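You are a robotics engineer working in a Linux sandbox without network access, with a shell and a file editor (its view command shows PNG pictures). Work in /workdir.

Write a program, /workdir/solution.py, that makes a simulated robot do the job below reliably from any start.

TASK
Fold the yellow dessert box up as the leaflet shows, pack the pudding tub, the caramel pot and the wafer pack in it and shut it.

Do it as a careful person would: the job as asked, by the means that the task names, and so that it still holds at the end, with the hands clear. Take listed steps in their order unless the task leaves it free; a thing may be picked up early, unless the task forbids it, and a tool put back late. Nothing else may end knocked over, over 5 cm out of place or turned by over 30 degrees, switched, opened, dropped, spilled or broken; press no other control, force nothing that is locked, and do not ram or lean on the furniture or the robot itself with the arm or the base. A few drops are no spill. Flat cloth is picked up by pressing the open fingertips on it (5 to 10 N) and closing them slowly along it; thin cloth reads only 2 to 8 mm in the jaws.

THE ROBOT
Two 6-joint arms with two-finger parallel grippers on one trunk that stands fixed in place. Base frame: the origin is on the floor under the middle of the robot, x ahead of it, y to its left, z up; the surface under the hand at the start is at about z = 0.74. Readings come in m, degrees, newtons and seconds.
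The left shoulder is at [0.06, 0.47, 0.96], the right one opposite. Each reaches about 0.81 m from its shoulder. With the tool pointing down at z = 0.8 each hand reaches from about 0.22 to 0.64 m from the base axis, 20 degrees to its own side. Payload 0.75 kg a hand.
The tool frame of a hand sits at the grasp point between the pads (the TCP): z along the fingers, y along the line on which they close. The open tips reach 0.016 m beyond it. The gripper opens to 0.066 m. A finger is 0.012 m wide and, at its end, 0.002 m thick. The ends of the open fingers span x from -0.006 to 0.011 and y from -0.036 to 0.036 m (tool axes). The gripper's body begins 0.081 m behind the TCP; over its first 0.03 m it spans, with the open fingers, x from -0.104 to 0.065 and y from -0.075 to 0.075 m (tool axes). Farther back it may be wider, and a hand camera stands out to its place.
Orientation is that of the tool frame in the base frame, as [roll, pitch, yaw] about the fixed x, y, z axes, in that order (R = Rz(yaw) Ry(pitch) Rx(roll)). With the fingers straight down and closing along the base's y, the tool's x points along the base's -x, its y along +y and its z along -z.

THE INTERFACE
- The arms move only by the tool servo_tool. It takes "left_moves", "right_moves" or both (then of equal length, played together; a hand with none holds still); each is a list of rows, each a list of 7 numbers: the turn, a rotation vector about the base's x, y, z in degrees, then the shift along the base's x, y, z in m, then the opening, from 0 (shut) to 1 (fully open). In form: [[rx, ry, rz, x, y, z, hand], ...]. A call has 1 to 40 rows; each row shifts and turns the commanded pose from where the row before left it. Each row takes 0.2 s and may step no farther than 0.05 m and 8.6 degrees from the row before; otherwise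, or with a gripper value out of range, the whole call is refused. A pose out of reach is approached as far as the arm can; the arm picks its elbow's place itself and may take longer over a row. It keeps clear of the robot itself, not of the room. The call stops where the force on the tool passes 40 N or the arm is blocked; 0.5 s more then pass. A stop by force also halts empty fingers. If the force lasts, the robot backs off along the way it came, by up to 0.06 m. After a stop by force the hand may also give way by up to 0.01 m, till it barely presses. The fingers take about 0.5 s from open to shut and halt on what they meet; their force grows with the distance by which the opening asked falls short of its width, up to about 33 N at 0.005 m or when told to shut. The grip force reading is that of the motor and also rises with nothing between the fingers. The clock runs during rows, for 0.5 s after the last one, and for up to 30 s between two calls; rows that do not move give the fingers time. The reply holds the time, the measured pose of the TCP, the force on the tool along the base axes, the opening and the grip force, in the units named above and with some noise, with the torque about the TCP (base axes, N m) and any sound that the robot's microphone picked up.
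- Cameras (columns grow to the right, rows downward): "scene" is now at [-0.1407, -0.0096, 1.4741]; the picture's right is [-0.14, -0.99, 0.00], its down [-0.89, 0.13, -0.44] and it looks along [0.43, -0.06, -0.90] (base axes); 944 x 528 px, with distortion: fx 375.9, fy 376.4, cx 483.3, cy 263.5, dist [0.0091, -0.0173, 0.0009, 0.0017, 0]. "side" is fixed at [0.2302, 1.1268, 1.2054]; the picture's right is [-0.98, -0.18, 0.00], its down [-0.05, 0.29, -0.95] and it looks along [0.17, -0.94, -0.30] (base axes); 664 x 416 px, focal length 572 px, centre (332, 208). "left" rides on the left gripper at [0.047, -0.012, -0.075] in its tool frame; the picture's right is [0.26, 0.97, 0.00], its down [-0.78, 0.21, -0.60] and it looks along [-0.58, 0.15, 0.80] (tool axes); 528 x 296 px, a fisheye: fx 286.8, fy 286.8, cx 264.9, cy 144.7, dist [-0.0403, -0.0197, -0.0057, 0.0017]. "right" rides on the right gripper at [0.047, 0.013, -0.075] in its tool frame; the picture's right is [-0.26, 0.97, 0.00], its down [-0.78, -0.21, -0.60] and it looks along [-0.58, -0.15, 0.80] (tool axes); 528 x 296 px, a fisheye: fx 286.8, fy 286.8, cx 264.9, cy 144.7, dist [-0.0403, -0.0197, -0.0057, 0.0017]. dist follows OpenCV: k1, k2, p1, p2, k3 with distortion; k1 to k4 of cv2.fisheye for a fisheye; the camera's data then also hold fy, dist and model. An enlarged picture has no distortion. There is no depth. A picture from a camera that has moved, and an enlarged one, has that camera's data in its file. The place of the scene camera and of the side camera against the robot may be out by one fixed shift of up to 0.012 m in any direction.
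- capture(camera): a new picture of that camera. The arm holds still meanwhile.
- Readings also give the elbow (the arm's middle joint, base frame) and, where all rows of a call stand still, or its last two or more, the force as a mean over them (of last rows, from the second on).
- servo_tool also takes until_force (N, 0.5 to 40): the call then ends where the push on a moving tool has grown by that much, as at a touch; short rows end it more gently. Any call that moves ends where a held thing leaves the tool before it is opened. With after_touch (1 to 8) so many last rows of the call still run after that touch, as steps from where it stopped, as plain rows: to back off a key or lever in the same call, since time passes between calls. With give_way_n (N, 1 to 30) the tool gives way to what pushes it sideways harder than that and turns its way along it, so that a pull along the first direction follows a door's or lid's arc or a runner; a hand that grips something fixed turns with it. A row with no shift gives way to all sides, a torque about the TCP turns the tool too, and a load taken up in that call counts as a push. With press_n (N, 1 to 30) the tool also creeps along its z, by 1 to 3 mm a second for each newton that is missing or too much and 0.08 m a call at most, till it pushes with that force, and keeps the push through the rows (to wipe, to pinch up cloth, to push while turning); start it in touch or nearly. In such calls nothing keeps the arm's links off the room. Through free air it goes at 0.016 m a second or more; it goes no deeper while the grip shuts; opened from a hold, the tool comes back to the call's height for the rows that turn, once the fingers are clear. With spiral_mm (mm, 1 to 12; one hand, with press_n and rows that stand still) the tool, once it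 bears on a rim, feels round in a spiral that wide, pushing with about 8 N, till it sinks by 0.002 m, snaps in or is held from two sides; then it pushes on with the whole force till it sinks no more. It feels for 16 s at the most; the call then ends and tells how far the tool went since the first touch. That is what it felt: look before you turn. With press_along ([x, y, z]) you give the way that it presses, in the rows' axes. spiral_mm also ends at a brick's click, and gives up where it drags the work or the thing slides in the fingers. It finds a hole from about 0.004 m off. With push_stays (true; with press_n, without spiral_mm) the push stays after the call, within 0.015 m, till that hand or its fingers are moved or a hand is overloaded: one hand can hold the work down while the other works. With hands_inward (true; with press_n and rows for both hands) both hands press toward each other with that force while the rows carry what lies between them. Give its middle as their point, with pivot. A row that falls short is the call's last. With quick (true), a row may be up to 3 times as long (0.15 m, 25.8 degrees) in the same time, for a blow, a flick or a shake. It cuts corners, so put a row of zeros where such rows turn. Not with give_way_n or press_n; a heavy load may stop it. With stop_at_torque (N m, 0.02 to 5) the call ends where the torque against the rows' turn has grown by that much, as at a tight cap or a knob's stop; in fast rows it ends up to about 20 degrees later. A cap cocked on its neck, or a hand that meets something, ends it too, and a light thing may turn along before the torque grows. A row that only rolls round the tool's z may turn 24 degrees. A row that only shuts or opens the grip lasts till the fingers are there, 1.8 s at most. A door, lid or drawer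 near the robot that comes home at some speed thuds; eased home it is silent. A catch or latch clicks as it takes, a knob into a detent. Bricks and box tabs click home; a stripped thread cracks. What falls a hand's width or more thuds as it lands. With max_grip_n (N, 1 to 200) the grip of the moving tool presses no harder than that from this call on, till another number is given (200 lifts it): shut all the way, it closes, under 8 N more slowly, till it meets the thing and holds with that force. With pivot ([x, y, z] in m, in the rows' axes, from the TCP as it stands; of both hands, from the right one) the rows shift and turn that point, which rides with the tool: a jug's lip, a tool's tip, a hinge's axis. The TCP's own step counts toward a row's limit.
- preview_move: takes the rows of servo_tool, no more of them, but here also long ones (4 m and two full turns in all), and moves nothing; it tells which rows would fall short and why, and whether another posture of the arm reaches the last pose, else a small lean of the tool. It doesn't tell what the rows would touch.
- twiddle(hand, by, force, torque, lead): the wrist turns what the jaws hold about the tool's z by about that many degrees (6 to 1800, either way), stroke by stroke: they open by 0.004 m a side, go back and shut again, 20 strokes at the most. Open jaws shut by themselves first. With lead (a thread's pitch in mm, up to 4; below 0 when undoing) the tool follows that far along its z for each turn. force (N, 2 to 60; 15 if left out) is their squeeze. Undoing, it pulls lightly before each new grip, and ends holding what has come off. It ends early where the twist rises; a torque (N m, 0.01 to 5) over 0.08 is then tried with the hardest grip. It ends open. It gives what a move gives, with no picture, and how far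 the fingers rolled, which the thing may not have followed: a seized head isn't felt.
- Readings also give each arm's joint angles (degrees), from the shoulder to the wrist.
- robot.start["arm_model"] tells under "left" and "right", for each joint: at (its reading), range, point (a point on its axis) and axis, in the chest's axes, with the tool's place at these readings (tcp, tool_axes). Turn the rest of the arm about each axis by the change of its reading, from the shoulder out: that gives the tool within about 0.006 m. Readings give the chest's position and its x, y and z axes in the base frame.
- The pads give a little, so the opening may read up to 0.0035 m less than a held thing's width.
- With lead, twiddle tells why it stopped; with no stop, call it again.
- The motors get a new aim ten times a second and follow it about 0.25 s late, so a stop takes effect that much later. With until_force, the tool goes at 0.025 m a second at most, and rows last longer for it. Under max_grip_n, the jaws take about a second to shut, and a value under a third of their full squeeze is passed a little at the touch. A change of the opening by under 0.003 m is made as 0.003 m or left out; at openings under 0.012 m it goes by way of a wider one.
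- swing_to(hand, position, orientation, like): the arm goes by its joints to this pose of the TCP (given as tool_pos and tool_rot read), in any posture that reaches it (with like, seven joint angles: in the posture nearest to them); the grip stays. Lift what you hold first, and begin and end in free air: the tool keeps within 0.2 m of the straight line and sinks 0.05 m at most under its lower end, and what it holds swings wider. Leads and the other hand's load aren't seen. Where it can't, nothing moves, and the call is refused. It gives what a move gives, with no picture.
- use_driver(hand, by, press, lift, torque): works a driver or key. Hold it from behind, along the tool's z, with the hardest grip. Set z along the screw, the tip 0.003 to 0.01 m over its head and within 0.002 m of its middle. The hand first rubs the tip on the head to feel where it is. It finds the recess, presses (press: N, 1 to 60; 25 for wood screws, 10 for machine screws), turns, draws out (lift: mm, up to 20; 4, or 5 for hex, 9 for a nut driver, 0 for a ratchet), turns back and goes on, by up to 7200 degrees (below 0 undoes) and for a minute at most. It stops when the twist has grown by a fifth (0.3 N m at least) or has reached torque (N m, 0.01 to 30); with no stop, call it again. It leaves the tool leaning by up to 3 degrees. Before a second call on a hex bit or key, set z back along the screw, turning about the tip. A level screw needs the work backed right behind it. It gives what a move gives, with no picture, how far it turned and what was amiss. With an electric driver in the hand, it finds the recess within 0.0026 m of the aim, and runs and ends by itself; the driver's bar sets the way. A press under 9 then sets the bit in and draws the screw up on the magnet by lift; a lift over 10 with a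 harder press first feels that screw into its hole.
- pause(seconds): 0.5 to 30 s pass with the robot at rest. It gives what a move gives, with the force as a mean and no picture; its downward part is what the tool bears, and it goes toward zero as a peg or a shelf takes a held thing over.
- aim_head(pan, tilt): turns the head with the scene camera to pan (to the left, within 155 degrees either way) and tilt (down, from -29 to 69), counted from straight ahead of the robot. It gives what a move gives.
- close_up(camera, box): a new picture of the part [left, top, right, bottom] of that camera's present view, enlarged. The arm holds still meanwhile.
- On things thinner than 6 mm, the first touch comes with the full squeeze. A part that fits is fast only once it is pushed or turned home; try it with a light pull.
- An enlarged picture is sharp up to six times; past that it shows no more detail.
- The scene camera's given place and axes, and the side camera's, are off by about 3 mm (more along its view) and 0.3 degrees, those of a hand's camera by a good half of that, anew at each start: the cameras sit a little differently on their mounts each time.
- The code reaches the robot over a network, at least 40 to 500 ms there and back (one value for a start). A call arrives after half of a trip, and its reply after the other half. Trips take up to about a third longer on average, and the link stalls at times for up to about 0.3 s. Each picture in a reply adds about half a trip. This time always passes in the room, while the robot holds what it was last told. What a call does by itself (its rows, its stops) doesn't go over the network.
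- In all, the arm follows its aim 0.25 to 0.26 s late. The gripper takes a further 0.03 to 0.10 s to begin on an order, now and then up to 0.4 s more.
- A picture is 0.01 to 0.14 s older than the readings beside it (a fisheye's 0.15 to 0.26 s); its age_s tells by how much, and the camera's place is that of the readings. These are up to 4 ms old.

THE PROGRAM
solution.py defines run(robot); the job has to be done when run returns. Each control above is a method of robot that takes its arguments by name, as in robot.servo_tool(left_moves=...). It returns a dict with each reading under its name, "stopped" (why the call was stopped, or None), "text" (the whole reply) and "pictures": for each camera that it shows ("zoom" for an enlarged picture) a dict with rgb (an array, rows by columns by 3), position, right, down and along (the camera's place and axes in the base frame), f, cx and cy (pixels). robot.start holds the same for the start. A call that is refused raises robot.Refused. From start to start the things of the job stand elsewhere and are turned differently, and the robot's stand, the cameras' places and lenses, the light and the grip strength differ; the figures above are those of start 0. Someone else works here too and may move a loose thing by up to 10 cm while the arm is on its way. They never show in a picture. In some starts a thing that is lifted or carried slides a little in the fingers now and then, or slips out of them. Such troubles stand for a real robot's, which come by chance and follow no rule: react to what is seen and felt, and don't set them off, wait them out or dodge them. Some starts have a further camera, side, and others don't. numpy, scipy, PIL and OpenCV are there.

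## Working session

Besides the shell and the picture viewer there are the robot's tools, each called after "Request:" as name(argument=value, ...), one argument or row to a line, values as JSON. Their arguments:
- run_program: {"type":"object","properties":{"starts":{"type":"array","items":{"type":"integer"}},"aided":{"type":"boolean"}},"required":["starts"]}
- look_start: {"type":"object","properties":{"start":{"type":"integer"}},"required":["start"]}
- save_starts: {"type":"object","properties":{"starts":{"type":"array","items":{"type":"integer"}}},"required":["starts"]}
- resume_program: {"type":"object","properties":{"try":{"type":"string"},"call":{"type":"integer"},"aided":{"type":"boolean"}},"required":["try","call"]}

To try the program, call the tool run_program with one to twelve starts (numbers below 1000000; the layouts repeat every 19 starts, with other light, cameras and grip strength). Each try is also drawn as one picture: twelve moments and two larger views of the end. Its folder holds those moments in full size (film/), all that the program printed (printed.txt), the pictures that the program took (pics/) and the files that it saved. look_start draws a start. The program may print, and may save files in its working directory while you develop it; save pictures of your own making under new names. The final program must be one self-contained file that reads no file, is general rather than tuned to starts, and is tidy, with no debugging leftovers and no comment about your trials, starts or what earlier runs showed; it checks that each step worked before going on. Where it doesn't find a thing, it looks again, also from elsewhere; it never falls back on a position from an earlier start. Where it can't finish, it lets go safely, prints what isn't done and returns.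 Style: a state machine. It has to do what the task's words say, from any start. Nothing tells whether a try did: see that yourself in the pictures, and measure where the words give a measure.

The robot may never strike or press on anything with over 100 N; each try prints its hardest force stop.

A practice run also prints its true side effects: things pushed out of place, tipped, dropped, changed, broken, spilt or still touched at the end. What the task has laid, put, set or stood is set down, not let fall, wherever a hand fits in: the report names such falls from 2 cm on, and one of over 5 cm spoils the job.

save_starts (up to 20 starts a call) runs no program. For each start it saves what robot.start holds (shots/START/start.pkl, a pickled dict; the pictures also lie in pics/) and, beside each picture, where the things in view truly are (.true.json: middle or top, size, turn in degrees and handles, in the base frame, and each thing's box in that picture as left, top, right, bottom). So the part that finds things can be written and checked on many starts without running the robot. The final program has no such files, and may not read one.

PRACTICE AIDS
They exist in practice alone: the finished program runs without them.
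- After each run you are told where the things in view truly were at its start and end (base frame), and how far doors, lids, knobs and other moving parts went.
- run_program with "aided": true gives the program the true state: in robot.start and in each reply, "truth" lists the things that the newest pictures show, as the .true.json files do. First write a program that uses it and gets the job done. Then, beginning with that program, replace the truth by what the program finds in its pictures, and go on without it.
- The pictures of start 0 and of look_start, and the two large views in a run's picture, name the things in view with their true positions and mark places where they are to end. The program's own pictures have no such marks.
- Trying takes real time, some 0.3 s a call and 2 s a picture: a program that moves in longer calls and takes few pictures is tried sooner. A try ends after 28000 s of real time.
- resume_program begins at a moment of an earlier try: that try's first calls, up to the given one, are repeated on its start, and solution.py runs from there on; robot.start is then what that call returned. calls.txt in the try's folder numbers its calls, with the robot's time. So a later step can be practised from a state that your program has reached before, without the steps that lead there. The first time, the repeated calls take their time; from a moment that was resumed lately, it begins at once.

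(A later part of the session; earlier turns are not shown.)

Request:
resume_program(
  try="109_start219",
  call=74,
  aided=true,
)

```text
start 219: the program ran to its end; ended at 155 s after 1 calls; force stops 0; side effects: gb wafers broken; picture: runs/110_start219/film.png
truly, at the start (base frame, m): yellow dessert box middle [0.432, -0.169, 0.757], turned -179.0 degrees; pudding tub middle [0.414, 0.085, 0.772], turned 38.0 degrees; yellow dessert box inside top [0.432, -0.171, 0.759], turned -179.0 degrees; caramel pot middle [0.585, 0.138, 0.772], turned -140.0 degrees; wafer pack middle [0.466, 0.186, 0.772], turned 133.0 degrees; yellow dessert box right side middle [0.316, -0.171, 0.757], turned to 0.0 degrees (shut 90.0, open 0.0); yellow dessert box right back ear middle [0.317, -0.261, 0.757], turned to 0.0 degrees (shut 90.0, open 0.0); yellow dessert box right front ear middle [0.315, -0.078, 0.757], turned to -0.0 degrees (shut 90.0, open 0.0); yellow dessert box back wall middle [0.433, -0.26, 0.757], turned to -0.0 degrees (shut 90.0, open 0.0); yellow dessert box inner wall middle [0.43, -0.024, 0.757], turned to 0.0 degrees (shut 90.0, open 0.0); white prep board middle [0.432, -0.171, 0.748], turned -89.0 degrees; yellow dessert box right lid wing middle [0.329, -0.35, 0.757], turned to 0.0 degrees (shut 90.0, open 0.0); yellow dessert box front wall middle [0.431, -0.079, 0.757], turned to -0.0 degrees (shut 90.0, open 0.0); yellow dessert box wall top middle [0.431, -0.051, 0.757], turned to -0.0 degrees (shut 90.0, open 0.0); yellow dessert box lid middle [0.434, -0.346, 0.757], turned to 0.0 degrees (shut 90.0, open 0.0); yellow dessert box left side middle [0.547, -0.168, 0.757], turned to 0.0 degrees (shut 90.0, open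 0.0)
truly, at the end (base frame, m): yellow dessert box middle [0.432, -0.169, 0.757], turned -179.0 degrees; pudding tub middle [0.414, 0.085, 0.772], turned 38.0 degrees; yellow dessert box inside top [0.432, -0.171, 0.759], turned -179.0 degrees; caramel pot middle [0.585, 0.138, 0.772], turned -140.0 degrees; wafer pack middle [0.386, 0.285, 0.754], turned 134.0 degrees; yellow dessert box right lid wing middle [0.329, -0.35, 0.757], turned to 0.0 degrees (shut 90.0, open 0.0); yellow dessert box lid flap middle [0.434, -0.427, 0.757], turned to 0.0 degrees (shut 90.0, open 0.0); yellow dessert box lid middle [0.434, -0.346, 0.757], turned to 0.0 degrees (shut 90.0, open 0.0); yellow dessert box right back ear middle [0.317, -0.261, 0.757], turned to 0.0 degrees (shut 90.0, open 0.0); yellow dessert box back wall middle [0.433, -0.26, 0.757], turned to 0.0 degrees (shut 90.0, open 0.0); yellow dessert box left lid wing middle [0.538, -0.347, 0.757], turned to 0.0 degrees (shut 90.0, open 0.0); yellow dessert box right side middle [0.316, -0.171, 0.757], turned to 0.0 degrees (shut 90.0, open 0.0); yellow dessert box left back ear middle [0.548, -0.258, 0.757], turned to 0.0 degrees (shut 90.0, open 0.0); white prep board middle [0.432, -0.171, 0.748], turned -89.0 degrees; yellow dessert box left side middle [0.547, -0.168, 0.757], turned to 0.0 degrees (shut 90.0, open 0.0); yellow dessert box right front ear middle [0.315, -0.078, 0.757], turned to 0.0 degrees (shut 90.0, open 0.0)
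truly, parts that move: yellow dessert box right side turns from 90 (shut) to 0 (open) degrees: 0 at the start, 0 to 0 on the way, 0 at the end; yellow dessert box right back ear turns from 90 (shut) to 0 (open) degrees: 0 at the start, 0 to 0 on the way, 0 at the end; yellow dessert box right front ear turns from 90 (shut) to 0 (open) degrees: -0 at the start, -0 to -0 on the way, 0 at the end; yellow dessert box back wall turns from 90 (shut) to 0 (open) degrees: -0 at the start, -0 to -0 on the way, 0 at the end; yellow dessert box inner wall turns from 90 (shut) to 0 (open) degrees: 0 at the start, 0 to 0 on the way, 0 at the end; yellow dessert box right lid wing turns from 90 (shut) to 0 (open) degrees: 0 at the start, 0 to 0 on the way, 0 at the end; yellow dessert box front wall turns from 90 (shut) to 0 (open) degrees: -0 at the start, -0 to -0 on the way, 0 at the end; yellow dessert box wall top turns from 90 (shut) to 0 (open) degrees: -0 at the start, -0 to -0 on the way, 0 at the end
['2.61 times; it has an f, cx and cy of its own']
[('wafer pack', [0.386, 0.285, 0.754], 134.0)]
```

Request:
resume_program(
  try="109_start219",
  call=58,
  aided=true,
)

```text
start 219: the program ran to its end; ended at 129 s after 1 calls; force stops 0; side effects: gb wafers broken; picture: runs/111_start219/film.png
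truly, at the start (base frame, m): yellow dessert box middle [0.432, -0.169, 0.757], turned -179.0 degrees; pudding tub middle [0.414, 0.085, 0.772], turned 38.0 degrees; yellow dessert box inside top [0.432, -0.171, 0.759], turned -179.0 degrees; caramel pot middle [0.585, 0.138, 0.772], turned -140.0 degrees; wafer pack middle [0.466, 0.186, 0.772], turned 133.0 degrees; yellow dessert box right side middle [0.316, -0.171, 0.757], turned to 0.0 degrees (shut 90.0, open 0.0); yellow dessert box right back ear middle [0.317, -0.261, 0.757], turned to 0.0 degrees (shut 90.0, open 0.0); yellow dessert box right front ear middle [0.315, -0.078, 0.757], turned to -0.0 degrees (shut 90.0, open 0.0); yellow dessert box back wall middle [0.433, -0.26, 0.757], turned to -0.0 degrees (shut 90.0, open 0.0); yellow dessert box inner wall middle [0.43, -0.024, 0.757], turned to 0.0 degrees (shut 90.0, open 0.0); white prep board middle [0.432, -0.171, 0.748], turned -89.0 degrees; yellow dessert box right lid wing middle [0.329, -0.35, 0.757], turned to 0.0 degrees (shut 90.0, open 0.0); yellow dessert box front wall middle [0.431, -0.079, 0.757], turned to -0.0 degrees (shut 90.0, open 0.0); yellow dessert box wall top middle [0.431, -0.051, 0.757], turned to -0.0 degrees (shut 90.0, open 0.0); yellow dessert box lid middle [0.434, -0.346, 0.757], turned to 0.0 degrees (shut 90.0, open 0.0); yellow dessert box left side middle [0.547, -0.168, 0.757], turned to 0.0 degrees (shut 90.0, open 0.0)
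truly, at the end (base frame, m): yellow dessert box middle [0.432, -0.169, 0.757], turned -179.0 degrees; pudding tub middle [0.414, 0.085, 0.772], turned 38.0 degrees; yellow dessert box inside top [0.432, -0.171, 0.759], turned -179.0 degrees; caramel pot middle [0.585, 0.138, 0.772], turned -140.0 degrees; wafer pack middle [0.383, 0.209, 0.77], turned 135.0 degrees; yellow dessert box right lid wing middle [0.329, -0.35, 0.757], turned to 0.0 degrees (shut 90.0, open 0.0); yellow dessert box lid flap middle [0.434, -0.427, 0.757], turned to 0.0 degrees (shut 90.0, open 0.0); yellow dessert box lid middle [0.434, -0.346, 0.757], turned to 0.0 degrees (shut 90.0, open 0.0); yellow dessert box inner wall middle [0.43, -0.024, 0.757], turned to 0.0 degrees (shut 90.0, open 0.0); yellow dessert box right back ear middle [0.317, -0.261, 0.757], turned to 0.0 degrees (shut 90.0, open 0.0); yellow dessert box wall top middle [0.431, -0.051, 0.757], turned to 0.0 degrees (shut 90.0, open 0.0); yellow dessert box back wall middle [0.433, -0.26, 0.757], turned to -0.0 degrees (shut 90.0, open 0.0); yellow dessert box right front ear middle [0.315, -0.078, 0.757], turned to 0.0 degrees (shut 90.0, open 0.0); yellow dessert box front wall middle [0.431, -0.079, 0.757], turned to 0.0 degrees (shut 90.0, open 0.0); yellow dessert box left lid wing middle [0.538, -0.347, 0.757], turned to 0.0 degrees (shut 90.0, open 0.0); yellow dessert box right side middle [0.316, -0.171, 0.757], turned to 0.0 degrees (shut 90.0, open 0.0)
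truly, parts that move: yellow dessert box right side turns from 90 (shut) to 0 (open) degrees: 0 at the start, 0 to 0 on the way, 0 at the end; yellow dessert box right back ear turns from 90 (shut) to 0 (open) degrees: 0 at the start, 0 to 0 on the way, 0 at the end; yellow dessert box right front ear turns from 90 (shut) to 0 (open) degrees: -0 at the start, -0 to -0 on the way, 0 at the end; yellow dessert box back wall turns from 90 (shut) to 0 (open) degrees: -0 at the start, -0 to -0 on the way, -0 at the end; yellow dessert box inner wall turns from 90 (shut) to 0 (open) degrees: 0 at the start, 0 to 0 on the way, 0 at the end; yellow dessert box right lid wing turns from 90 (shut) to 0 (open) degrees: 0 at the start, 0 to 0 on the way, 0 at the end; yellow dessert box front wall turns from 90 (shut) to 0 (open) degrees: -0 at the start, -0 to -0 on the way, 0 at the end; yellow dessert box wall top turns from 90 (shut) to 0 (open) degrees: -0 at the start, -0 to -0 on the way, 0 at the end
['taken']
[('wafer pack', [0.383, 0.209, 0.77], 135.0)]
```

```bash
cd /workdir; cat solution.py; ls runs | tail -4; md5sum dev/final_v7.txt
```

```text
def run(robot):
    s = robot.start
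    print([l[:160] for l in s['text'].split('\n')][:8])
    r = robot.close_up(camera='scene', box=[300, 200, 500, 380])
    print([(t['name'], t.get('centre'), t.get('yaw')) for t in r.get('truth', []) if 'wafer' in t['name']])
109_start219
109_start220
110_start219
111_start219
d83ad0ad5a66d6809fd5b8b5f710c4fe  dev/final_v7.txt
```

Request:
resume_program(
  try="109_start219",
  call=47,
  aided=true,
)

```text
start 219: the program ran to its end; ended at 105 s after 1 calls; force stops 0; side effects: gb wafers broken; picture: runs/112_start219/film.png
truly, at the start (base frame, m): yellow dessert box middle [0.432, -0.169, 0.757], turned -179.0 degrees; pudding tub middle [0.414, 0.085, 0.772], turned 38.0 degrees; yellow dessert box inside top [0.432, -0.171, 0.759], turned -179.0 degrees; caramel pot middle [0.585, 0.138, 0.772], turned -140.0 degrees; wafer pack middle [0.466, 0.186, 0.772], turned 133.0 degrees; yellow dessert box right side middle [0.316, -0.171, 0.757], turned to 0.0 degrees (shut 90.0, open 0.0); yellow dessert box right back ear middle [0.317, -0.261, 0.757], turned to 0.0 degrees (shut 90.0, open 0.0); yellow dessert box right front ear middle [0.315, -0.078, 0.757], turned to -0.0 degrees (shut 90.0, open 0.0); yellow dessert box back wall middle [0.433, -0.26, 0.757], turned to -0.0 degrees (shut 90.0, open 0.0); yellow dessert box inner wall middle [0.43, -0.024, 0.757], turned to 0.0 degrees (shut 90.0, open 0.0); white prep board middle [0.432, -0.171, 0.748], turned -89.0 degrees; yellow dessert box right lid wing middle [0.329, -0.35, 0.757], turned to 0.0 degrees (shut 90.0, open 0.0); yellow dessert box front wall middle [0.431, -0.079, 0.757], turned to -0.0 degrees (shut 90.0, open 0.0); yellow dessert box wall top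 middle [0.431, -0.051, 0.757], turned to -0.0 degrees (shut 90.0, open 0.0); yellow dessert box lid middle [0.434, -0.346, 0.757], turned to 0.0 degrees (shut 90.0, open 0.0); yellow dessert box left side middle [0.547, -0.168, 0.757], turned to 0.0 degrees (shut 90.0, open 0.0)
truly, at the end (base frame, m): yellow dessert box middle [0.432, -0.169, 0.757], turned -179.0 degrees; pudding tub middle [0.414, 0.085, 0.772], turned 38.0 degrees; yellow dessert box inside top [0.432, -0.171, 0.759], turned -179.0 degrees; caramel pot middle [0.585, 0.138, 0.772], turned -140.0 degrees; wafer pack middle [0.413, 0.177, 0.782], turned 133.0 degrees; yellow dessert box inner wall middle [0.43, -0.024, 0.757], turned to 0.0 degrees (shut 90.0, open 0.0); yellow dessert box right lid wing middle [0.329, -0.35, 0.757], turned to 0.0 degrees (shut 90.0, open 0.0); yellow dessert box lid flap middle [0.434, -0.427, 0.757], turned to 0.0 degrees (shut 90.0, open 0.0); yellow dessert box wall top middle [0.431, -0.051, 0.757], turned to 0.0 degrees (shut 90.0, open 0.0); yellow dessert box lid middle [0.434, -0.346, 0.757], turned to 0.0 degrees (shut 90.0, open 0.0); yellow dessert box front wall middle [0.431, -0.079, 0.757], turned to 0.0 degrees (shut 90.0, open 0.0); yellow dessert box left front ear middle [0.546, -0.076, 0.757], turned to 0.0 degrees (shut 90.0, open 0.0); yellow dessert box right back ear middle [0.317, -0.261, 0.757], turned to 0.0 degrees (shut 90.0, open 0.0); yellow dessert box back wall middle [0.433, -0.26, 0.757], turned to -0.0 degrees (shut 90.0, open 0.0); yellow dessert box right front ear middle [0.315, -0.078, 0.757], turned to 0.0 degrees (shut 90.0, open 0.0); yellow dessert box left lid wing middle [0.538, -0.347, 0.757], turned to 0.0 degrees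 (shut 90.0, open 0.0)
truly, parts that move: yellow dessert box right side turns from 90 (shut) to 0 (open) degrees: 0 at the start, 0 to 0 on the way, 0 at the end; yellow dessert box right back ear turns from 90 (shut) to 0 (open) degrees: 0 at the start, 0 to 0 on the way, 0 at the end; yellow dessert box right front ear turns from 90 (shut) to 0 (open) degrees: -0 at the start, -0 to -0 on the way, 0 at the end; yellow dessert box back wall turns from 90 (shut) to 0 (open) degrees: -0 at the start, -0 to -0 on the way, -0 at the end; yellow dessert box inner wall turns from 90 (shut) to 0 (open) degrees: 0 at the start, 0 to 0 on the way, 0 at the end; yellow dessert box right lid wing turns from 90 (shut) to 0 (open) degrees: 0 at the start, 0 to 0 on the way, 0 at the end; yellow dessert box front wall turns from 90 (shut) to 0 (open) degrees: -0 at the start, -0 to -0 on the way, 0 at the end; yellow dessert box wall top turns from 90 (shut) to 0 (open) degrees: -0 at the start, -0 to -0 on the way, 0 at the end
['time: 105.2', 'left_tool_pos: [0.4775, 0.1773, 0.7975]', 'left_tool_rot: [178.7, 1.8, 131.9]', 'left_contact_force: [1.8, -1.1, 15.1]', 'left_ft_torque: [-0.21, 0.47, 0.14]', 'left_opening: 0.0658', 'left_grip_force: 0.1', 'left_joint angles: [35.4, 41.2, 0.0, 78.6, -1.0, 58.2, -12.2]']
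[('wafer pack', [0.413, 0.177, 0.782], 133.0)]
```

Request:
resume_program(
  try="109_start219",
  call=46,
  aided=true,
)

```text
start 219: the program ran to its end; ended at 104 s after 1 calls; force stops 0; side effects: none; picture: runs/113_start219/film.png
truly, at the start (base frame, m): yellow dessert box middle [0.432, -0.169, 0.757], turned -179.0 degrees; pudding tub middle [0.414, 0.085, 0.772], turned 38.0 degrees; yellow dessert box inside top [0.432, -0.171, 0.759], turned -179.0 degrees; caramel pot middle [0.585, 0.138, 0.772], turned -140.0 degrees; wafer pack middle [0.466, 0.186, 0.772], turned 133.0 degrees; yellow dessert box right side middle [0.316, -0.171, 0.757], turned to 0.0 degrees (shut 90.0, open 0.0); yellow dessert box right back ear middle [0.317, -0.261, 0.757], turned to 0.0 degrees (shut 90.0, open 0.0); yellow dessert box right front ear middle [0.315, -0.078, 0.757], turned to -0.0 degrees (shut 90.0, open 0.0); yellow dessert box back wall middle [0.433, -0.26, 0.757], turned to -0.0 degrees (shut 90.0, open 0.0); yellow dessert box inner wall middle [0.43, -0.024, 0.757], turned to 0.0 degrees (shut 90.0, open 0.0); white prep board middle [0.432, -0.171, 0.748], turned -89.0 degrees; yellow dessert box right lid wing middle [0.329, -0.35, 0.757], turned to 0.0 degrees (shut 90.0, open 0.0); yellow dessert box front wall middle [0.431, -0.079, 0.757], turned to -0.0 degrees (shut 90.0, open 0.0); yellow dessert box wall top middle [0.431, -0.051, 0.757], turned to -0.0 degrees (shut 90.0, open 0.0); yellow dessert box lid middle [0.434, -0.346, 0.757], turned to 0.0 degrees (shut 90.0, open 0.0); yellow dessert box left side middle [0.547, -0.168, 0.757], turned to 0.0 degrees (shut 90.0, open 0.0)
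truly, at the end (base frame, m): yellow dessert box middle [0.432, -0.169, 0.757], turned -179.0 degrees; pudding tub middle [0.414, 0.085, 0.772], turned 38.0 degrees; yellow dessert box inside top [0.432, -0.171, 0.759], turned -179.0 degrees; caramel pot middle [0.585, 0.138, 0.772], turned -140.0 degrees; wafer pack middle [0.408, 0.183, 0.772], turned 133.0 degrees; yellow dessert box right lid wing middle [0.329, -0.35, 0.757], turned to 0.0 degrees (shut 90.0, open 0.0); yellow dessert box inner wall middle [0.43, -0.024, 0.757], turned to 0.0 degrees (shut 90.0, open 0.0); yellow dessert box lid flap middle [0.434, -0.427, 0.757], turned to 0.0 degrees (shut 90.0, open 0.0); yellow dessert box lid middle [0.434, -0.346, 0.757], turned to 0.0 degrees (shut 90.0, open 0.0); yellow dessert box wall top middle [0.431, -0.051, 0.757], turned to 0.0 degrees (shut 90.0, open 0.0); yellow dessert box right back ear middle [0.317, -0.261, 0.757], turned to 0.0 degrees (shut 90.0, open 0.0); yellow dessert box front wall middle [0.431, -0.079, 0.757], turned to 0.0 degrees (shut 90.0, open 0.0); yellow dessert box left front ear middle [0.546, -0.076, 0.757], turned to 0.0 degrees (shut 90.0, open 0.0); yellow dessert box back wall middle [0.433, -0.26, 0.757], turned to -0.0 degrees (shut 90.0, open 0.0); yellow dessert box left lid wing middle [0.538, -0.347, 0.757], turned to 0.0 degrees (shut 90.0, open 0.0); yellow dessert box right front ear middle [0.315, -0.078, 0.757], turned to 0.0 degrees (shut 90.0, open 0.0)
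truly, parts that move: yellow dessert box right side turns from 90 (shut) to 0 (open) degrees: 0 at the start, 0 to 0 on the way, 0 at the end; yellow dessert box right back ear turns from 90 (shut) to 0 (open) degrees: 0 at the start, 0 to 0 on the way, 0 at the end; yellow dessert box right front ear turns from 90 (shut) to 0 (open) degrees: -0 at the start, -0 to -0 on the way, 0 at the end; yellow dessert box back wall turns from 90 (shut) to 0 (open) degrees: -0 at the start, -0 to -0 on the way, -0 at the end; yellow dessert box inner wall turns from 90 (shut) to 0 (open) degrees: 0 at the start, 0 to 0 on the way, 0 at the end; yellow dessert box right lid wing turns from 90 (shut) to 0 (open) degrees: 0 at the start, 0 to 0 on the way, 0 at the end; yellow dessert box front wall turns from 90 (shut) to 0 (open) degrees: -0 at the start, -0 to -0 on the way, 0 at the end; yellow dessert box wall top turns from 90 (shut) to 0 (open) degrees: -0 at the start, -0 to -0 on the way, 0 at the end
['time: 103.3', 'left_tool_pos: [0.4699, 0.1856, 0.8397]', 'left_tool_rot: [178.8, -1.5, 131.7]', 'left_contact_force: [2.2, -1.1, -0.8]', 'left_ft_torque: [-0.01, -0.1, 0.03]', 'left_opening: 0.066', 'left_grip_force: 0.1', 'left_joint angles: [35.4, 37.4, 0.0, 76.8, -1.7, 67.1, -12.3]']
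[('wafer pack', [0.408, 0.183, 0.772], 133.0)]
```

```bash
cd /workdir/dev; cat core.py; cat eyes.py
```

```text
"""Fold the dessert box as the leaflet shows, pack the three things in it and shut it.

The parts of this file, in their order:
  arms      kinematics, and rows that make up for the give, friction and lag of the joints
  box       the blank, with its panels and creases
  vision    calibration on the flat blank, and the fitting of shapes to pictures
  looking   what the robot knows of the scene, and how it looks again
  folding   one routine for each fold
  carrying  taking a thing and setting it down
  job       the state machine, which looks after each step to judge whether it has worked

Places are in m in the base frame and angles in degrees, unless said otherwise. Places on the box are in mm:
u runs along the front wall, away from the robot, and v from the lid to the front wall.
"""
import collections
import contextlib
import copy
import itertools
import re

import cv2
import numpy as np
from scipy.optimize import least_squares
from scipy.spatial import cKDTree
from scipy.spatial.transform import Rotation as Rot

X, Y, Z = np.eye(3)
TABLE_TOP, BOARD_TOP = 0.74, 0.756


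class Setback(Exception):
    """A step has not gone as planned."""


def unit(v):
    v = np.asarray(v, float)
    return v / np.linalg.norm(v)


def exp_rot(v):
    return cv2.Rodrigues(np.asarray(v, float))[0]


def log_rot(R):
    return Rot.from_matrix(R).as_rotvec()


def turn(axis, degrees):
    return exp_rot(np.radians(degrees) * unit(axis))


def frame(z, y):
    """Tool axes with the fingers along z that close as nearly along y as can be."""
    z = unit(z)
    y = unit(np.asarray(y, float) - z * np.dot(y, z))
    return np.c_[np.cross(y, z), y, z]


def cross(a, b):
    return a[..., [1, 2, 0]] * b[..., [2, 0, 1]] - a[..., [2, 0, 1]] * b[..., [1, 2, 0]]


# ---- Arms ----

JOINTS = [0, 1, 3, 4, 5, 6]  # the readings of the six joints that move
STIFFNESS = np.array([43, 265, 227, 10, 37, 10.4])  # N m for each radian that a joint is off its aim
FRICTION = np.radians([0.18, 0.65, 0.39, 0.14, 0.1, 0.25])  # how far a joint stops short of its aim
SAG = np.radians([0, -0.17, -0.16, -0.9, -0.5, 0])  # for each N m of the arm's own weight
LAG = np.array([0.05, 0, 0, 0.58, 0.08, 0.03])  # seconds by which a joint trails the quickest
MOST_TRIM = np.radians([1.2, 1, 1, 3, 2, 3])
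REACH, HAND_LENGTH = 0.6, 0.216  # from the shoulder to the wrist, and from there to the TCP
FULL_GAP = 0.066
CAMERA_MOUNT = np.array([0.047, 0.0124, -0.0755])


class Chain:
    """Kinematics of one arm."""

    def __init__(self, start, hand):
        model, chest = start['arm_model'][hand], np.array(start['chest position'])
        self.home = np.radians(np.array(model['at'])[JOINTS])
        self.limits = np.radians(np.array(model['range'])[JOINTS])
        self.points = np.array(model['point'])[JOINTS] + chest
        self.axes = np.array([unit(model['axis'][i]) for i in JOINTS])
        self.skews = np.array([np.cross(np.eye(3), a) for a in self.axes])
        self.squares = self.skews @ self.skews
        self.tcp = np.array(model['tcp']) + chest
        self.tool = Rot.from_matrix(np.array(model['tool_axes']).T).as_matrix()

    def mounted(self, shift, tilt):
        """The same arm with its foot a little shifted and tilted."""
        other, R, foot = copy.copy(self), exp_rot([*tilt, 0]), self.points[0]
        other.points, other.tcp = ((p - foot) @ R.T + foot + shift for p in (self.points, self.tcp))
        other.axes, other.tool = self.axes @ R.T, R @ self.tool
        other.skews, other.squares = R @ self.skews @ R.T, R @ self.squares @ R.T
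        return other

    def links(self, q):
        """The tool's place and axes, and for each joint a point on its axis and that axis."""
        d = (q - self.home)[:, None, None]
        turns = np.eye(3) + np.sin(d) * self.skews + (1 - np.cos(d)) * self.squares
        R, t, points, axes = np.eye(3), np.zeros(3), np.empty((6, 3)), np.empty((6, 3))
        for i in range(6):
            points[i], axes[i] = R @ self.points[i] + t, R @ self.axes[i]
            R = R @ turns[i]
            t = points[i] - R @ self.points[i]
        return R @ self.tcp + t, R @ self.tool, points, axes

    def pose(self, q):
        return self.links(q)[:2]

    def solve(self, p, R, q, rounds=40):
        """Joint angles for a pose, from the guess q on, and the miss that is left."""
        for _ in range(rounds):
            p1, R1, points, axes = self.links(q)
            e = np.concatenate([p - p1, 0.2 * cv2.Rodrigues(R @ R1.T)[0].ravel()])
            if e @ e < 1e-10:
                break
            J = np.vstack([cross(axes, p1 - points).T, 0.2 * axes.T])
            d = np.linalg.solve(J.T @ J + (1e-6 + 0.02 * (e @ e)) * np.eye(6), J.T @ e)
            q = np.clip(q + d * min(1, 0.3 / (np.abs(d).max() + 1e-12)), *self.limits.T)
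        return q, np.sqrt(e @ e)

    def posture(self, p, R):
        """The joint angles for a pose, with the elbow up and the wrist bent down, and the miss."""
        x, y, _ = p - HAND_LENGTH * R[:, 2] - self.points[0]
        q = np.r_[np.arctan2(y, x) * self.axes[0, 2], 0.3, 1.3, 0, 1.3, 0]
        _, unrolled, _, axes = self.links(q)
        between = unrolled.T @ R
        q[5] = np.arctan2(between[1, 0] - between[0, 1], between[0, 0] + between[1, 1]) * (axes[5] @ unrolled[:, 2])
        found = self.solve(p, R, q, 100)
        if found[1] > 1e-4:
            found = min(found, self.solve(p, R, found[0] * [1, 1, 1, 1, 1, -1], 100), key=lambda f: f[1])
        return found

    def slack(self, p, R):
        """How much farther than a pose the arm could reach."""
        return REACH - np.linalg.norm(p - HAND_LENGTH * R[:, 2] - self.points[1])

    def within_reach(self, p, R, spare):
        """The nearest place to p that leaves the arm some slack."""
        return p - max(spare - self.slack(p, R), 0) * unit(p - HAND_LENGTH * R[:, 2] - self.points[1])

    def give(self, q, force):
        """How far the motors' aim has to lead to bear the arm's weight and push with a force."""
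        p, R, points, axes = self.links(q)
        centres = np.vstack([(points[1:5] + points[2:6]) / 2, p - 0.12 * R[:, 2]])
        weights = 9.81 * np.array([0.8, 0.32, 0.41, 0.12, 0.6])
        moments = np.array([weights[max(i - 1, 0):] @ (centres[max(i - 1, 0):] - points[i]) for i in range(6)])
        gravity = (cross(moments, -Z) * axes).sum(1)
        return SAG * gravity + (cross(p + 0.016 * R[:, 2] - points, force) * axes).sum(1) / STIFFNESS


def read_pose(reading, hand):
    return np.array(reading[hand + '_tool_pos']), Rot.from_euler('xyz', reading[hand + '_tool_rot'], degrees=True).as_matrix()


class Arm:
    """What one arm has been told, in true poses, and the rows that tell it more.

    A waypoint is a dict with any of: p and R (the tool's pose), force (with which it is to push), gap (between the fingers),
    and step or rows (how long a row may be, or how many to take). What it leaves out stays as it was.
    """

    def __init__(self, start, hand):
        self.name = hand
        self.chain = self.nominal = Chain(start, hand)
        self.side = np.sign(self.chain.points[0, 1])
        self.mount = CAMERA_MOUNT * [1, -self.side, 1], read_pose(start, hand)[1].T @ View(start['pictures'][hand]).R
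        self.offset, self.errors = np.zeros(6), np.zeros(17)
        self.gap, self.adrift, self.parked, self.load = FULL_GAP, False, False, None
        self.restart(self.chain.home)
        self.told = self.aim()[:2]

    def correct(self, errors):
        """Take on the errors of the six joints, of the foot's place and tilt, and of the camera's place and turn."""
        self.q, self.offset, self.errors = self.q + errors[:6] - self.offset, errors[:6], errors
        self.chain = self.nominal.mounted(errors[6:9], errors[9:11])
        self.p, self.R = self.chain.pose(self.q)

    def camera(self, read_joints, errors):
        """The true pose of the hand's camera."""
        p, R = self.nominal.mounted(errors[6:9], errors[9:11]).pose(read_joints + errors[:6])
        return p + R @ (self.mount[0] + errors[11:14]), R @ exp_rot(errors[14:]) @ self.mount[1]

    def restart(self, q):
        self.q, self.lead, self.trim, self.force = q, np.zeros(6), np.zeros(6), np.zeros(3)
        self.p, self.R = self.chain.pose(q)

    def aim(self, haste=0):
        """The pose and gap to command, so that the tool truly is where it is meant to be."""
        q = self.q - self.offset + self.chain.give(self.q, self.force) + self.lead + self.trim + haste
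        return *self.nominal.pose(np.clip(q, *(self.nominal.limits + [0.02, -0.02]).T)), self.gap

    def row(self, aim, limit):
        """The step from the last aim to the next, if need be in several equal parts."""
        p, R, gap = aim
        step = np.r_[np.degrees(log_rot(R @ self.told[1].T)), p - self.told[0]]
        self.told = p, R
        return step, int(max(np.linalg.norm(step[:3]) / 8.4, np.linalg.norm(step[3:]) / 0.048) / limit) + 1, gap / FULL_GAP

    def course(self, way, step, roll_step):
        """The states (joints, place, axes, force, gap) that lead through some waypoints, one for each row."""
        states, q = [], self.q
        for point in way:
            p0, R0, f0, g0 = states[-1][1:] if states else (self.p, self.R, self.force, self.gap)
            p1, R1 = np.asarray(point.get('p', p0), float), point.get('R', R0)
            p1, f1, g1 = self.chain.within_reach(p1, R1, 0.009), np.asarray(point.get('force', f0), float), point.get('gap', g0)
            v = log_rot(R1 @ R0.T)
            n = point.get('rows') or int(max(np.linalg.norm(p1 - p0) / point.get('step', step),
                                             np.degrees(np.linalg.norm(v)) / 7,
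                                             np.linalg.norm(f1 - f0) / 5) - 1e-6) + 1
            n = max(n, round(np.degrees(abs(self.chain.solve(p1, R1, q)[0][3] - q[3])) / roll_step))
            for t in np.arange(1, n + 1) / n:
                p, R = p0 + (p1 - p0) * t, exp_rot(v * t) @ R0
                q, _ = self.chain.solve(p, R, q)
                states.append((q, p, R, f0 + (f1 - f0) * t, g0 + (g1 - g0) * t))
        return states

    def aims(self, states):
        """The aims that take the arm through these states in spite of its lag and friction."""
        aims = []
        for state, following in zip(states + states[-1:], states[1:] + states[-1:] * 2):
            haste = LAG * (following[0] - self.q) / 0.4
            self.lead = np.clip(self.lead + 4 * (state[0] - self.q), -FRICTION, FRICTION)
            self.q, self.p, self.R, self.force, self.gap = state
            aims.append(self.aim(haste))
        return aims


class Rig:
    """Both arms, moved by waypoints."""

    def __init__(self, robot):
        self.robot, self.reading, self.heard = robot, robot.start, ''
        self.left, self.right = Arm(robot.start, 'left'), Arm(robot.start, 'right')

    def call(self, tool, **arguments):
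        try:
            reply = getattr(self.robot, tool)(**arguments)
        except self.robot.Refused as refusal:
            raise Setback(f'{tool} was refused: {refusal}') from None
        if 'left_tool_pos' in reply:
            self.reading = reply
        self.heard += ' '.join(re.findall(r'heard: (.*)', reply['text']))
        return reply

    def joints(self, arm):
        q = np.radians(np.array(self.reading[arm.name + '_joint angles'])[JOINTS])
        return q + arm.offset

    def pose(self, arm):
        return arm.chain.pose(self.joints(arm))

    def gap(self, arm):
        return self.reading[arm.name + '_opening']

    def regain(self, arm):
        """A call that is cut short leaves an arm's aim unknown: tell the arm anew to stay where it is."""
        q = self.joints(arm) - arm.offset + arm.chain.give(self.joints(arm), 0 * Z)
        arm.told = p, R = arm.nominal.pose(q)
        with contextlib.suppress(Setback):
            self.call('swing_to', hand=arm.name, position=p.tolist(), like=np.insert(np.degrees(q), 2, 0).tolist(),
                      orientation=Rot.from_matrix(R).as_euler('xyz', degrees=True).tolist())
            arm.adrift = False

    def travel(self, arm, first, height=0.1):
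        """Waypoints that lead up, across by the joints and down to a waypoint."""
        ends = [dict(p=arm.chain.within_reach(p + max(BOARD_TOP + height - p[2], 0) * (Z - R[:, 2]) / (1 - R[2, 2]), R, 0.015), R=R)
                for p, R in ((arm.p, arm.R), (first['p'], first['R']))]
        q0, q1 = arm.chain.solve(ends[0]['p'], arm.R, arm.q)[0], arm.chain.posture(**ends[1])[0]
        n = int(max(np.degrees(np.abs(q1 - q0)) / [6, 6, 8, 8, 10, 10])) + 1
        across = [dict(zip('pR', arm.chain.pose(q0 + (q1 - q0) * t)), rows=1) for t in np.arange(1, n + 1) / n]
        across[-1]['gap'] = first.get('gap', arm.gap)
        return [dict(ends[0], force=np.zeros(3)), *across, first]

    def go(self, arm, first, height=0.1, wait=0):
        """Go through free air to a waypoint, at some height over the board."""
        arm.trim = np.zeros(6)
        self.move(arm, *self.travel(arm, first, height), quick=True, wait=wait)

    def play(self, aims, wait=0, **options):
        """Send each arm through its aims, and go on where card has only slid out of the fingers."""
        count, done = max(map(len, aims.values())) + wait, 0
        for arm in aims:
            arm.parked = False
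        while done < count:
            rows, index = {arm: [] for arm in aims}, []
            while len(index) < 36 and done < count:
                steps = {arm: arm.row(a[min(done, len(a) - 1)], 3 if options.get('quick') else 1) for arm, a in aims.items()}
                n = max(parts for _, parts, _ in steps.values())
                for arm, (step, _, opening) in steps.items():
                    rows[arm] += [[*(step / n).tolist(), float(opening)]] * n
                index, done = index + [done] * n, done + 1
            reply = self.call('servo_tool', **{arm.name + '_moves': r for arm, r in rows.items()}, **options)
            if reply['stopped'] or 'out of reach' in reply['text']:
                why = reply['stopped'] or 'a pose was out of reach'
                aims = {arm: aims.get(arm, [arm.aim()]) for arm in (self.left, self.right)}
                for arm in aims:
                    arm.adrift = True
                    self.regain(arm)
                if 'left the tool' not in why or any(arm.load for arm in aims):
                    for arm in aims:
                        arm.restart(self.joints(arm))
                    raise Setback(why.split('(the readings')[0])
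                row = re.search(r'row (\d+)', why)
                done = index[min(int(row[1]), len(index)) - 1 if row else -1]

    def together(self, ways, step=0.03, wait=0, **options):
        """Send each arm through its waypoints; wait is a number of rows that stand still at the end."""
        roll_step = 9 if options.get('quick') else 2
        self.play({arm: arm.aims(arm.course(way, step, roll_step)) for arm, way in ways.items()}, wait, **options)

    def move(self, arm, *way, **options):
        self.together({arm: way}, **options)

    def settle(self, *arms, within=0.001, tries=3):
        """Trim the aims of arms that have come to rest off their places."""
        for _ in range(tries):
            rows = {}
            for arm in arms:
                if np.linalg.norm(self.pose(arm)[0] - arm.p) > within:
                    e = arm.q - self.joints(arm)
                    arm.trim = np.clip(arm.trim + 0.8 * e, -MOST_TRIM, MOST_TRIM)
                    arm.lead = arm.lead + 0.6 * (np.clip(arm.lead + 6 * e, -FRICTION, FRICTION) - arm.lead)
                    rows[arm] = [arm.aim()]
            if not rows:
                break
            self.play(rows, wait=1)


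def tip(side=0, gap=FULL_GAP):
    """The inner edge of a fingertip in the tool frame; side is +1 or -1, or 0 for the point between them."""
    return np.array([0.0025, side * gap / 2, 0.016])


def at(point, R, local=tip(), **more):
    """The waypoint that puts a point of the tool at a place."""
    return dict(p=np.asarray(point, float) - R @ local, R=R, **more)


def leaning(closing, towards=Z, degrees=0):
    """Fingers down, closing along a level direction, with the wrist leaning over toward another."""
    R = frame(-Z, closing)
    return turn(np.cross(Z, towards), degrees) @ R if degrees else R


# ---- Looking ----

class Eyes(Rig):
    """The robot with what it knows of the things in front of it."""

    def __init__(self, robot):
        super().__init__(robot)
        self.calibration, self.scene = Calibration(), None
        self.box, self.board, self.table_end, self.goods = None, None, None, {}
        self.loose = []  # the creases that may have moved since the last look

    def picture(self, camera):
        return View(self.call('capture', camera=camera)['pictures'][camera])

    def hand_picture(self, arm):
        view = self.picture(arm.name)
        view.joints = self.joints(arm) - arm.offset
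        return view.moved(*arm.camera(view.joints, arm.errors))

    def close_up(self, points, corrected=True):
        """An enlarged picture from the scene camera that shows all these points."""
        error = self.calibration.errors('scene')
        pixels = self.scene.nudged(error).project(points)
        part = np.r_[np.maximum(pixels.min(0) - 8, 0), np.minimum(pixels.max(0) + 8, self.scene.size)]
        view = View(self.call('close_up', camera='scene', box=part.tolist())['pictures']['zoom'])
        return view.nudged(error) if corrected else view

    def search_blank(self):
        """Turn the head until it shows the flat blank."""
        for pan, tilt in (0, 54), (-25, 50), (25, 50), (0, 40):
            self.call('aim_head', pan=pan, tilt=tilt)
            self.scene = self.picture('scene')
            self.box = find_blank(self.scene)
            if self.box:
                return
        raise Setback('the flat box is nowhere to be seen')

    def calibrate(self):
        """Let all three cameras look at the flat blank, and learn from it where they and the hands truly are."""
        shots = [(None, self.close_up(self.box.corners(), corrected=False))]
        for arm in self.left, self.right:
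            for pose in viewpoints(arm, self.box, View(self.robot.start['pictures'][arm.name])):
                self.go(arm, pose, wait=6)
                shots.append((arm, self.hand_picture(arm)))
            park(self, arm)
        self.box = self.calibration.refine(self.box, shots)
        for arm in self.left, self.right:
            arm.correct(self.calibration.errors(arm.name))

    def look_at_board(self):
        """Find the board, and how far beyond its left end the table goes."""
        self.scene = self.picture('scene')
        view = self.scene.nudged(self.calibration.errors('scene'))
        xs, ys = self.box.x + np.arange(-0.12, 0.12, 0.008), self.box.y + np.arange(-0.3, 0.2, 0.008)
        board = find_solid(view, BOARD, xs, ys, np.arange(-8, 9, 2), level(TABLE_TOP))
        if board.score < 0.5:
            raise Setback('the board is not to be seen')
        self.board, beyond, R = board, BOARD_HALF[1] + np.arange(0.045, 0.3, 0.004), turn(Z, board.yaw)
        points = level_grid(np.arange(-0.15, 0.15, 0.005), beyond, 0) @ R.T + board.foot
        edge = np.percentile(edge_strength(view, edge_field(view, 1.5), points, R[:, 0]), 40, axis=0)
        self.table_end = beyond[np.argmax(edge > min(0.3, 0.8 * edge.max()))]

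    def on_board(self, xy):
        """A place along the board's own axes."""
        return (xy[..., :2] - self.board.foot[:2]) @ turn(Z, self.board.yaw)[:2, :2]

    def floor(self, xy, margin=0):
        """The height of what lies under a place, with the board taken larger by a margin."""
        return np.where((np.abs(self.on_board(xy)) < BOARD_HALF + margin).all(-1), BOARD_TOP, TABLE_TOP)

    def look_at_box(self):
        """Measure where the box is and how far its loose creases are bent."""
        for margin in 0.01, 0.04, 0.1:
            corners = self.box.corners()
            view = self.close_up(np.vstack([corners + margin * d for d in (X, -X, Y, -Y)]))
            self.box, misfit = fit_box(view, self.box, self.loose)
            if misfit[0] < 0.03 and view.sees(view.project(self.box.corners())).all():
                return
        if misfit[0] > 0.07:
            raise Setback('the box does not look as it should')

    def find(self, view, name, xs, ys, floor, lying=False):
        solid = GOODS[name]
        yaws = np.arange(0, 360, 30) if lying else [0] if solid.round else np.arange(0, 180, 15)
        return find_solid(view, solid, xs, ys, yaws, floor, lying)

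    def find_again(self, view, name, reach=0.016, needed=0.6):
        """A thing near the place where it was seen last, or None."""
        last, span = self.goods[name], np.arange(-reach, reach + 0.001, 0.004)
        place = self.find(view, name, last.foot[0] + span, last.foot[1] + span, level(last.foot[2]), last.lying)
        return place if place.score > min(needed, 0.85 * last.score) else None

    def find_anywhere(self, view, name, xs, ys):
        """A thing in the tray, whose walls hide some of it, or around it, standing or lying; or None."""
        def floor(xy):
            height = self.floor(xy, 0.002)
            return np.where(height == self.floor(xy, GOODS[name].width / 2 - 0.006), height, np.nan)

        areas, found = [(xs, ys, floor, 0.6, 0)], [(0, None)]
        if self.box.bends['rim'] > 45:
            inside = self.box.x + np.arange(-0.072, 0.073, 0.004), self.box.y + np.arange(-0.048, 0.045, 0.004)
            areas.append((*inside, level(BOARD_TOP + 0.003), 0.42, 0.1))
        for *area, needed, hidden in areas:
            place = self.find(view, name, *area)
            if GOODS[name].round and place.score < 0.68:
                place = max(place, self.find(view, name, *area, lying=True), key=lambda p: p.score - 0.08 * p.lying)
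            if place.score > needed:
                found.append((place.score + hidden, place))
        return max(found, key=lambda f: f[0])[1]

    def look_at_goods(self):
        """Find the three things, with the left hand's camera if the scene camera doesn't show one."""
        x, y, _ = self.board.foot
        xs, ys = np.arange(x - 0.22, x + 0.22, 0.004), np.arange(self.box.y - 0.07, y + self.table_end, 0.004)
        view = self.close_up(np.vstack([level_grid(xs[[0, -1]], ys[[0, -1]], z).reshape(-1, 3) for z in (TABLE_TOP, BOARD_TOP + 0.04)]))
        found = {name: name in self.goods and self.find_again(view, name) or self.find_anywhere(view, name, xs, ys) for name in GOODS}
        for y in np.linspace(max(self.box.y + 0.05, 0), ys[-1] - 0.05, 3):
            if all(found.values()):
                break
            self.go(self.left, dict(p=np.array([0.4, y, 0.97]), R=leaning(-X, Y, 37)), wait=6)
            view = self.hand_picture(self.left)
            found = {name: place or self.find_anywhere(view, name, xs, ys) for name, place in found.items()}
        park(self, self.left)
        self.goods = {name: place for name, place in found.items() if place}
```

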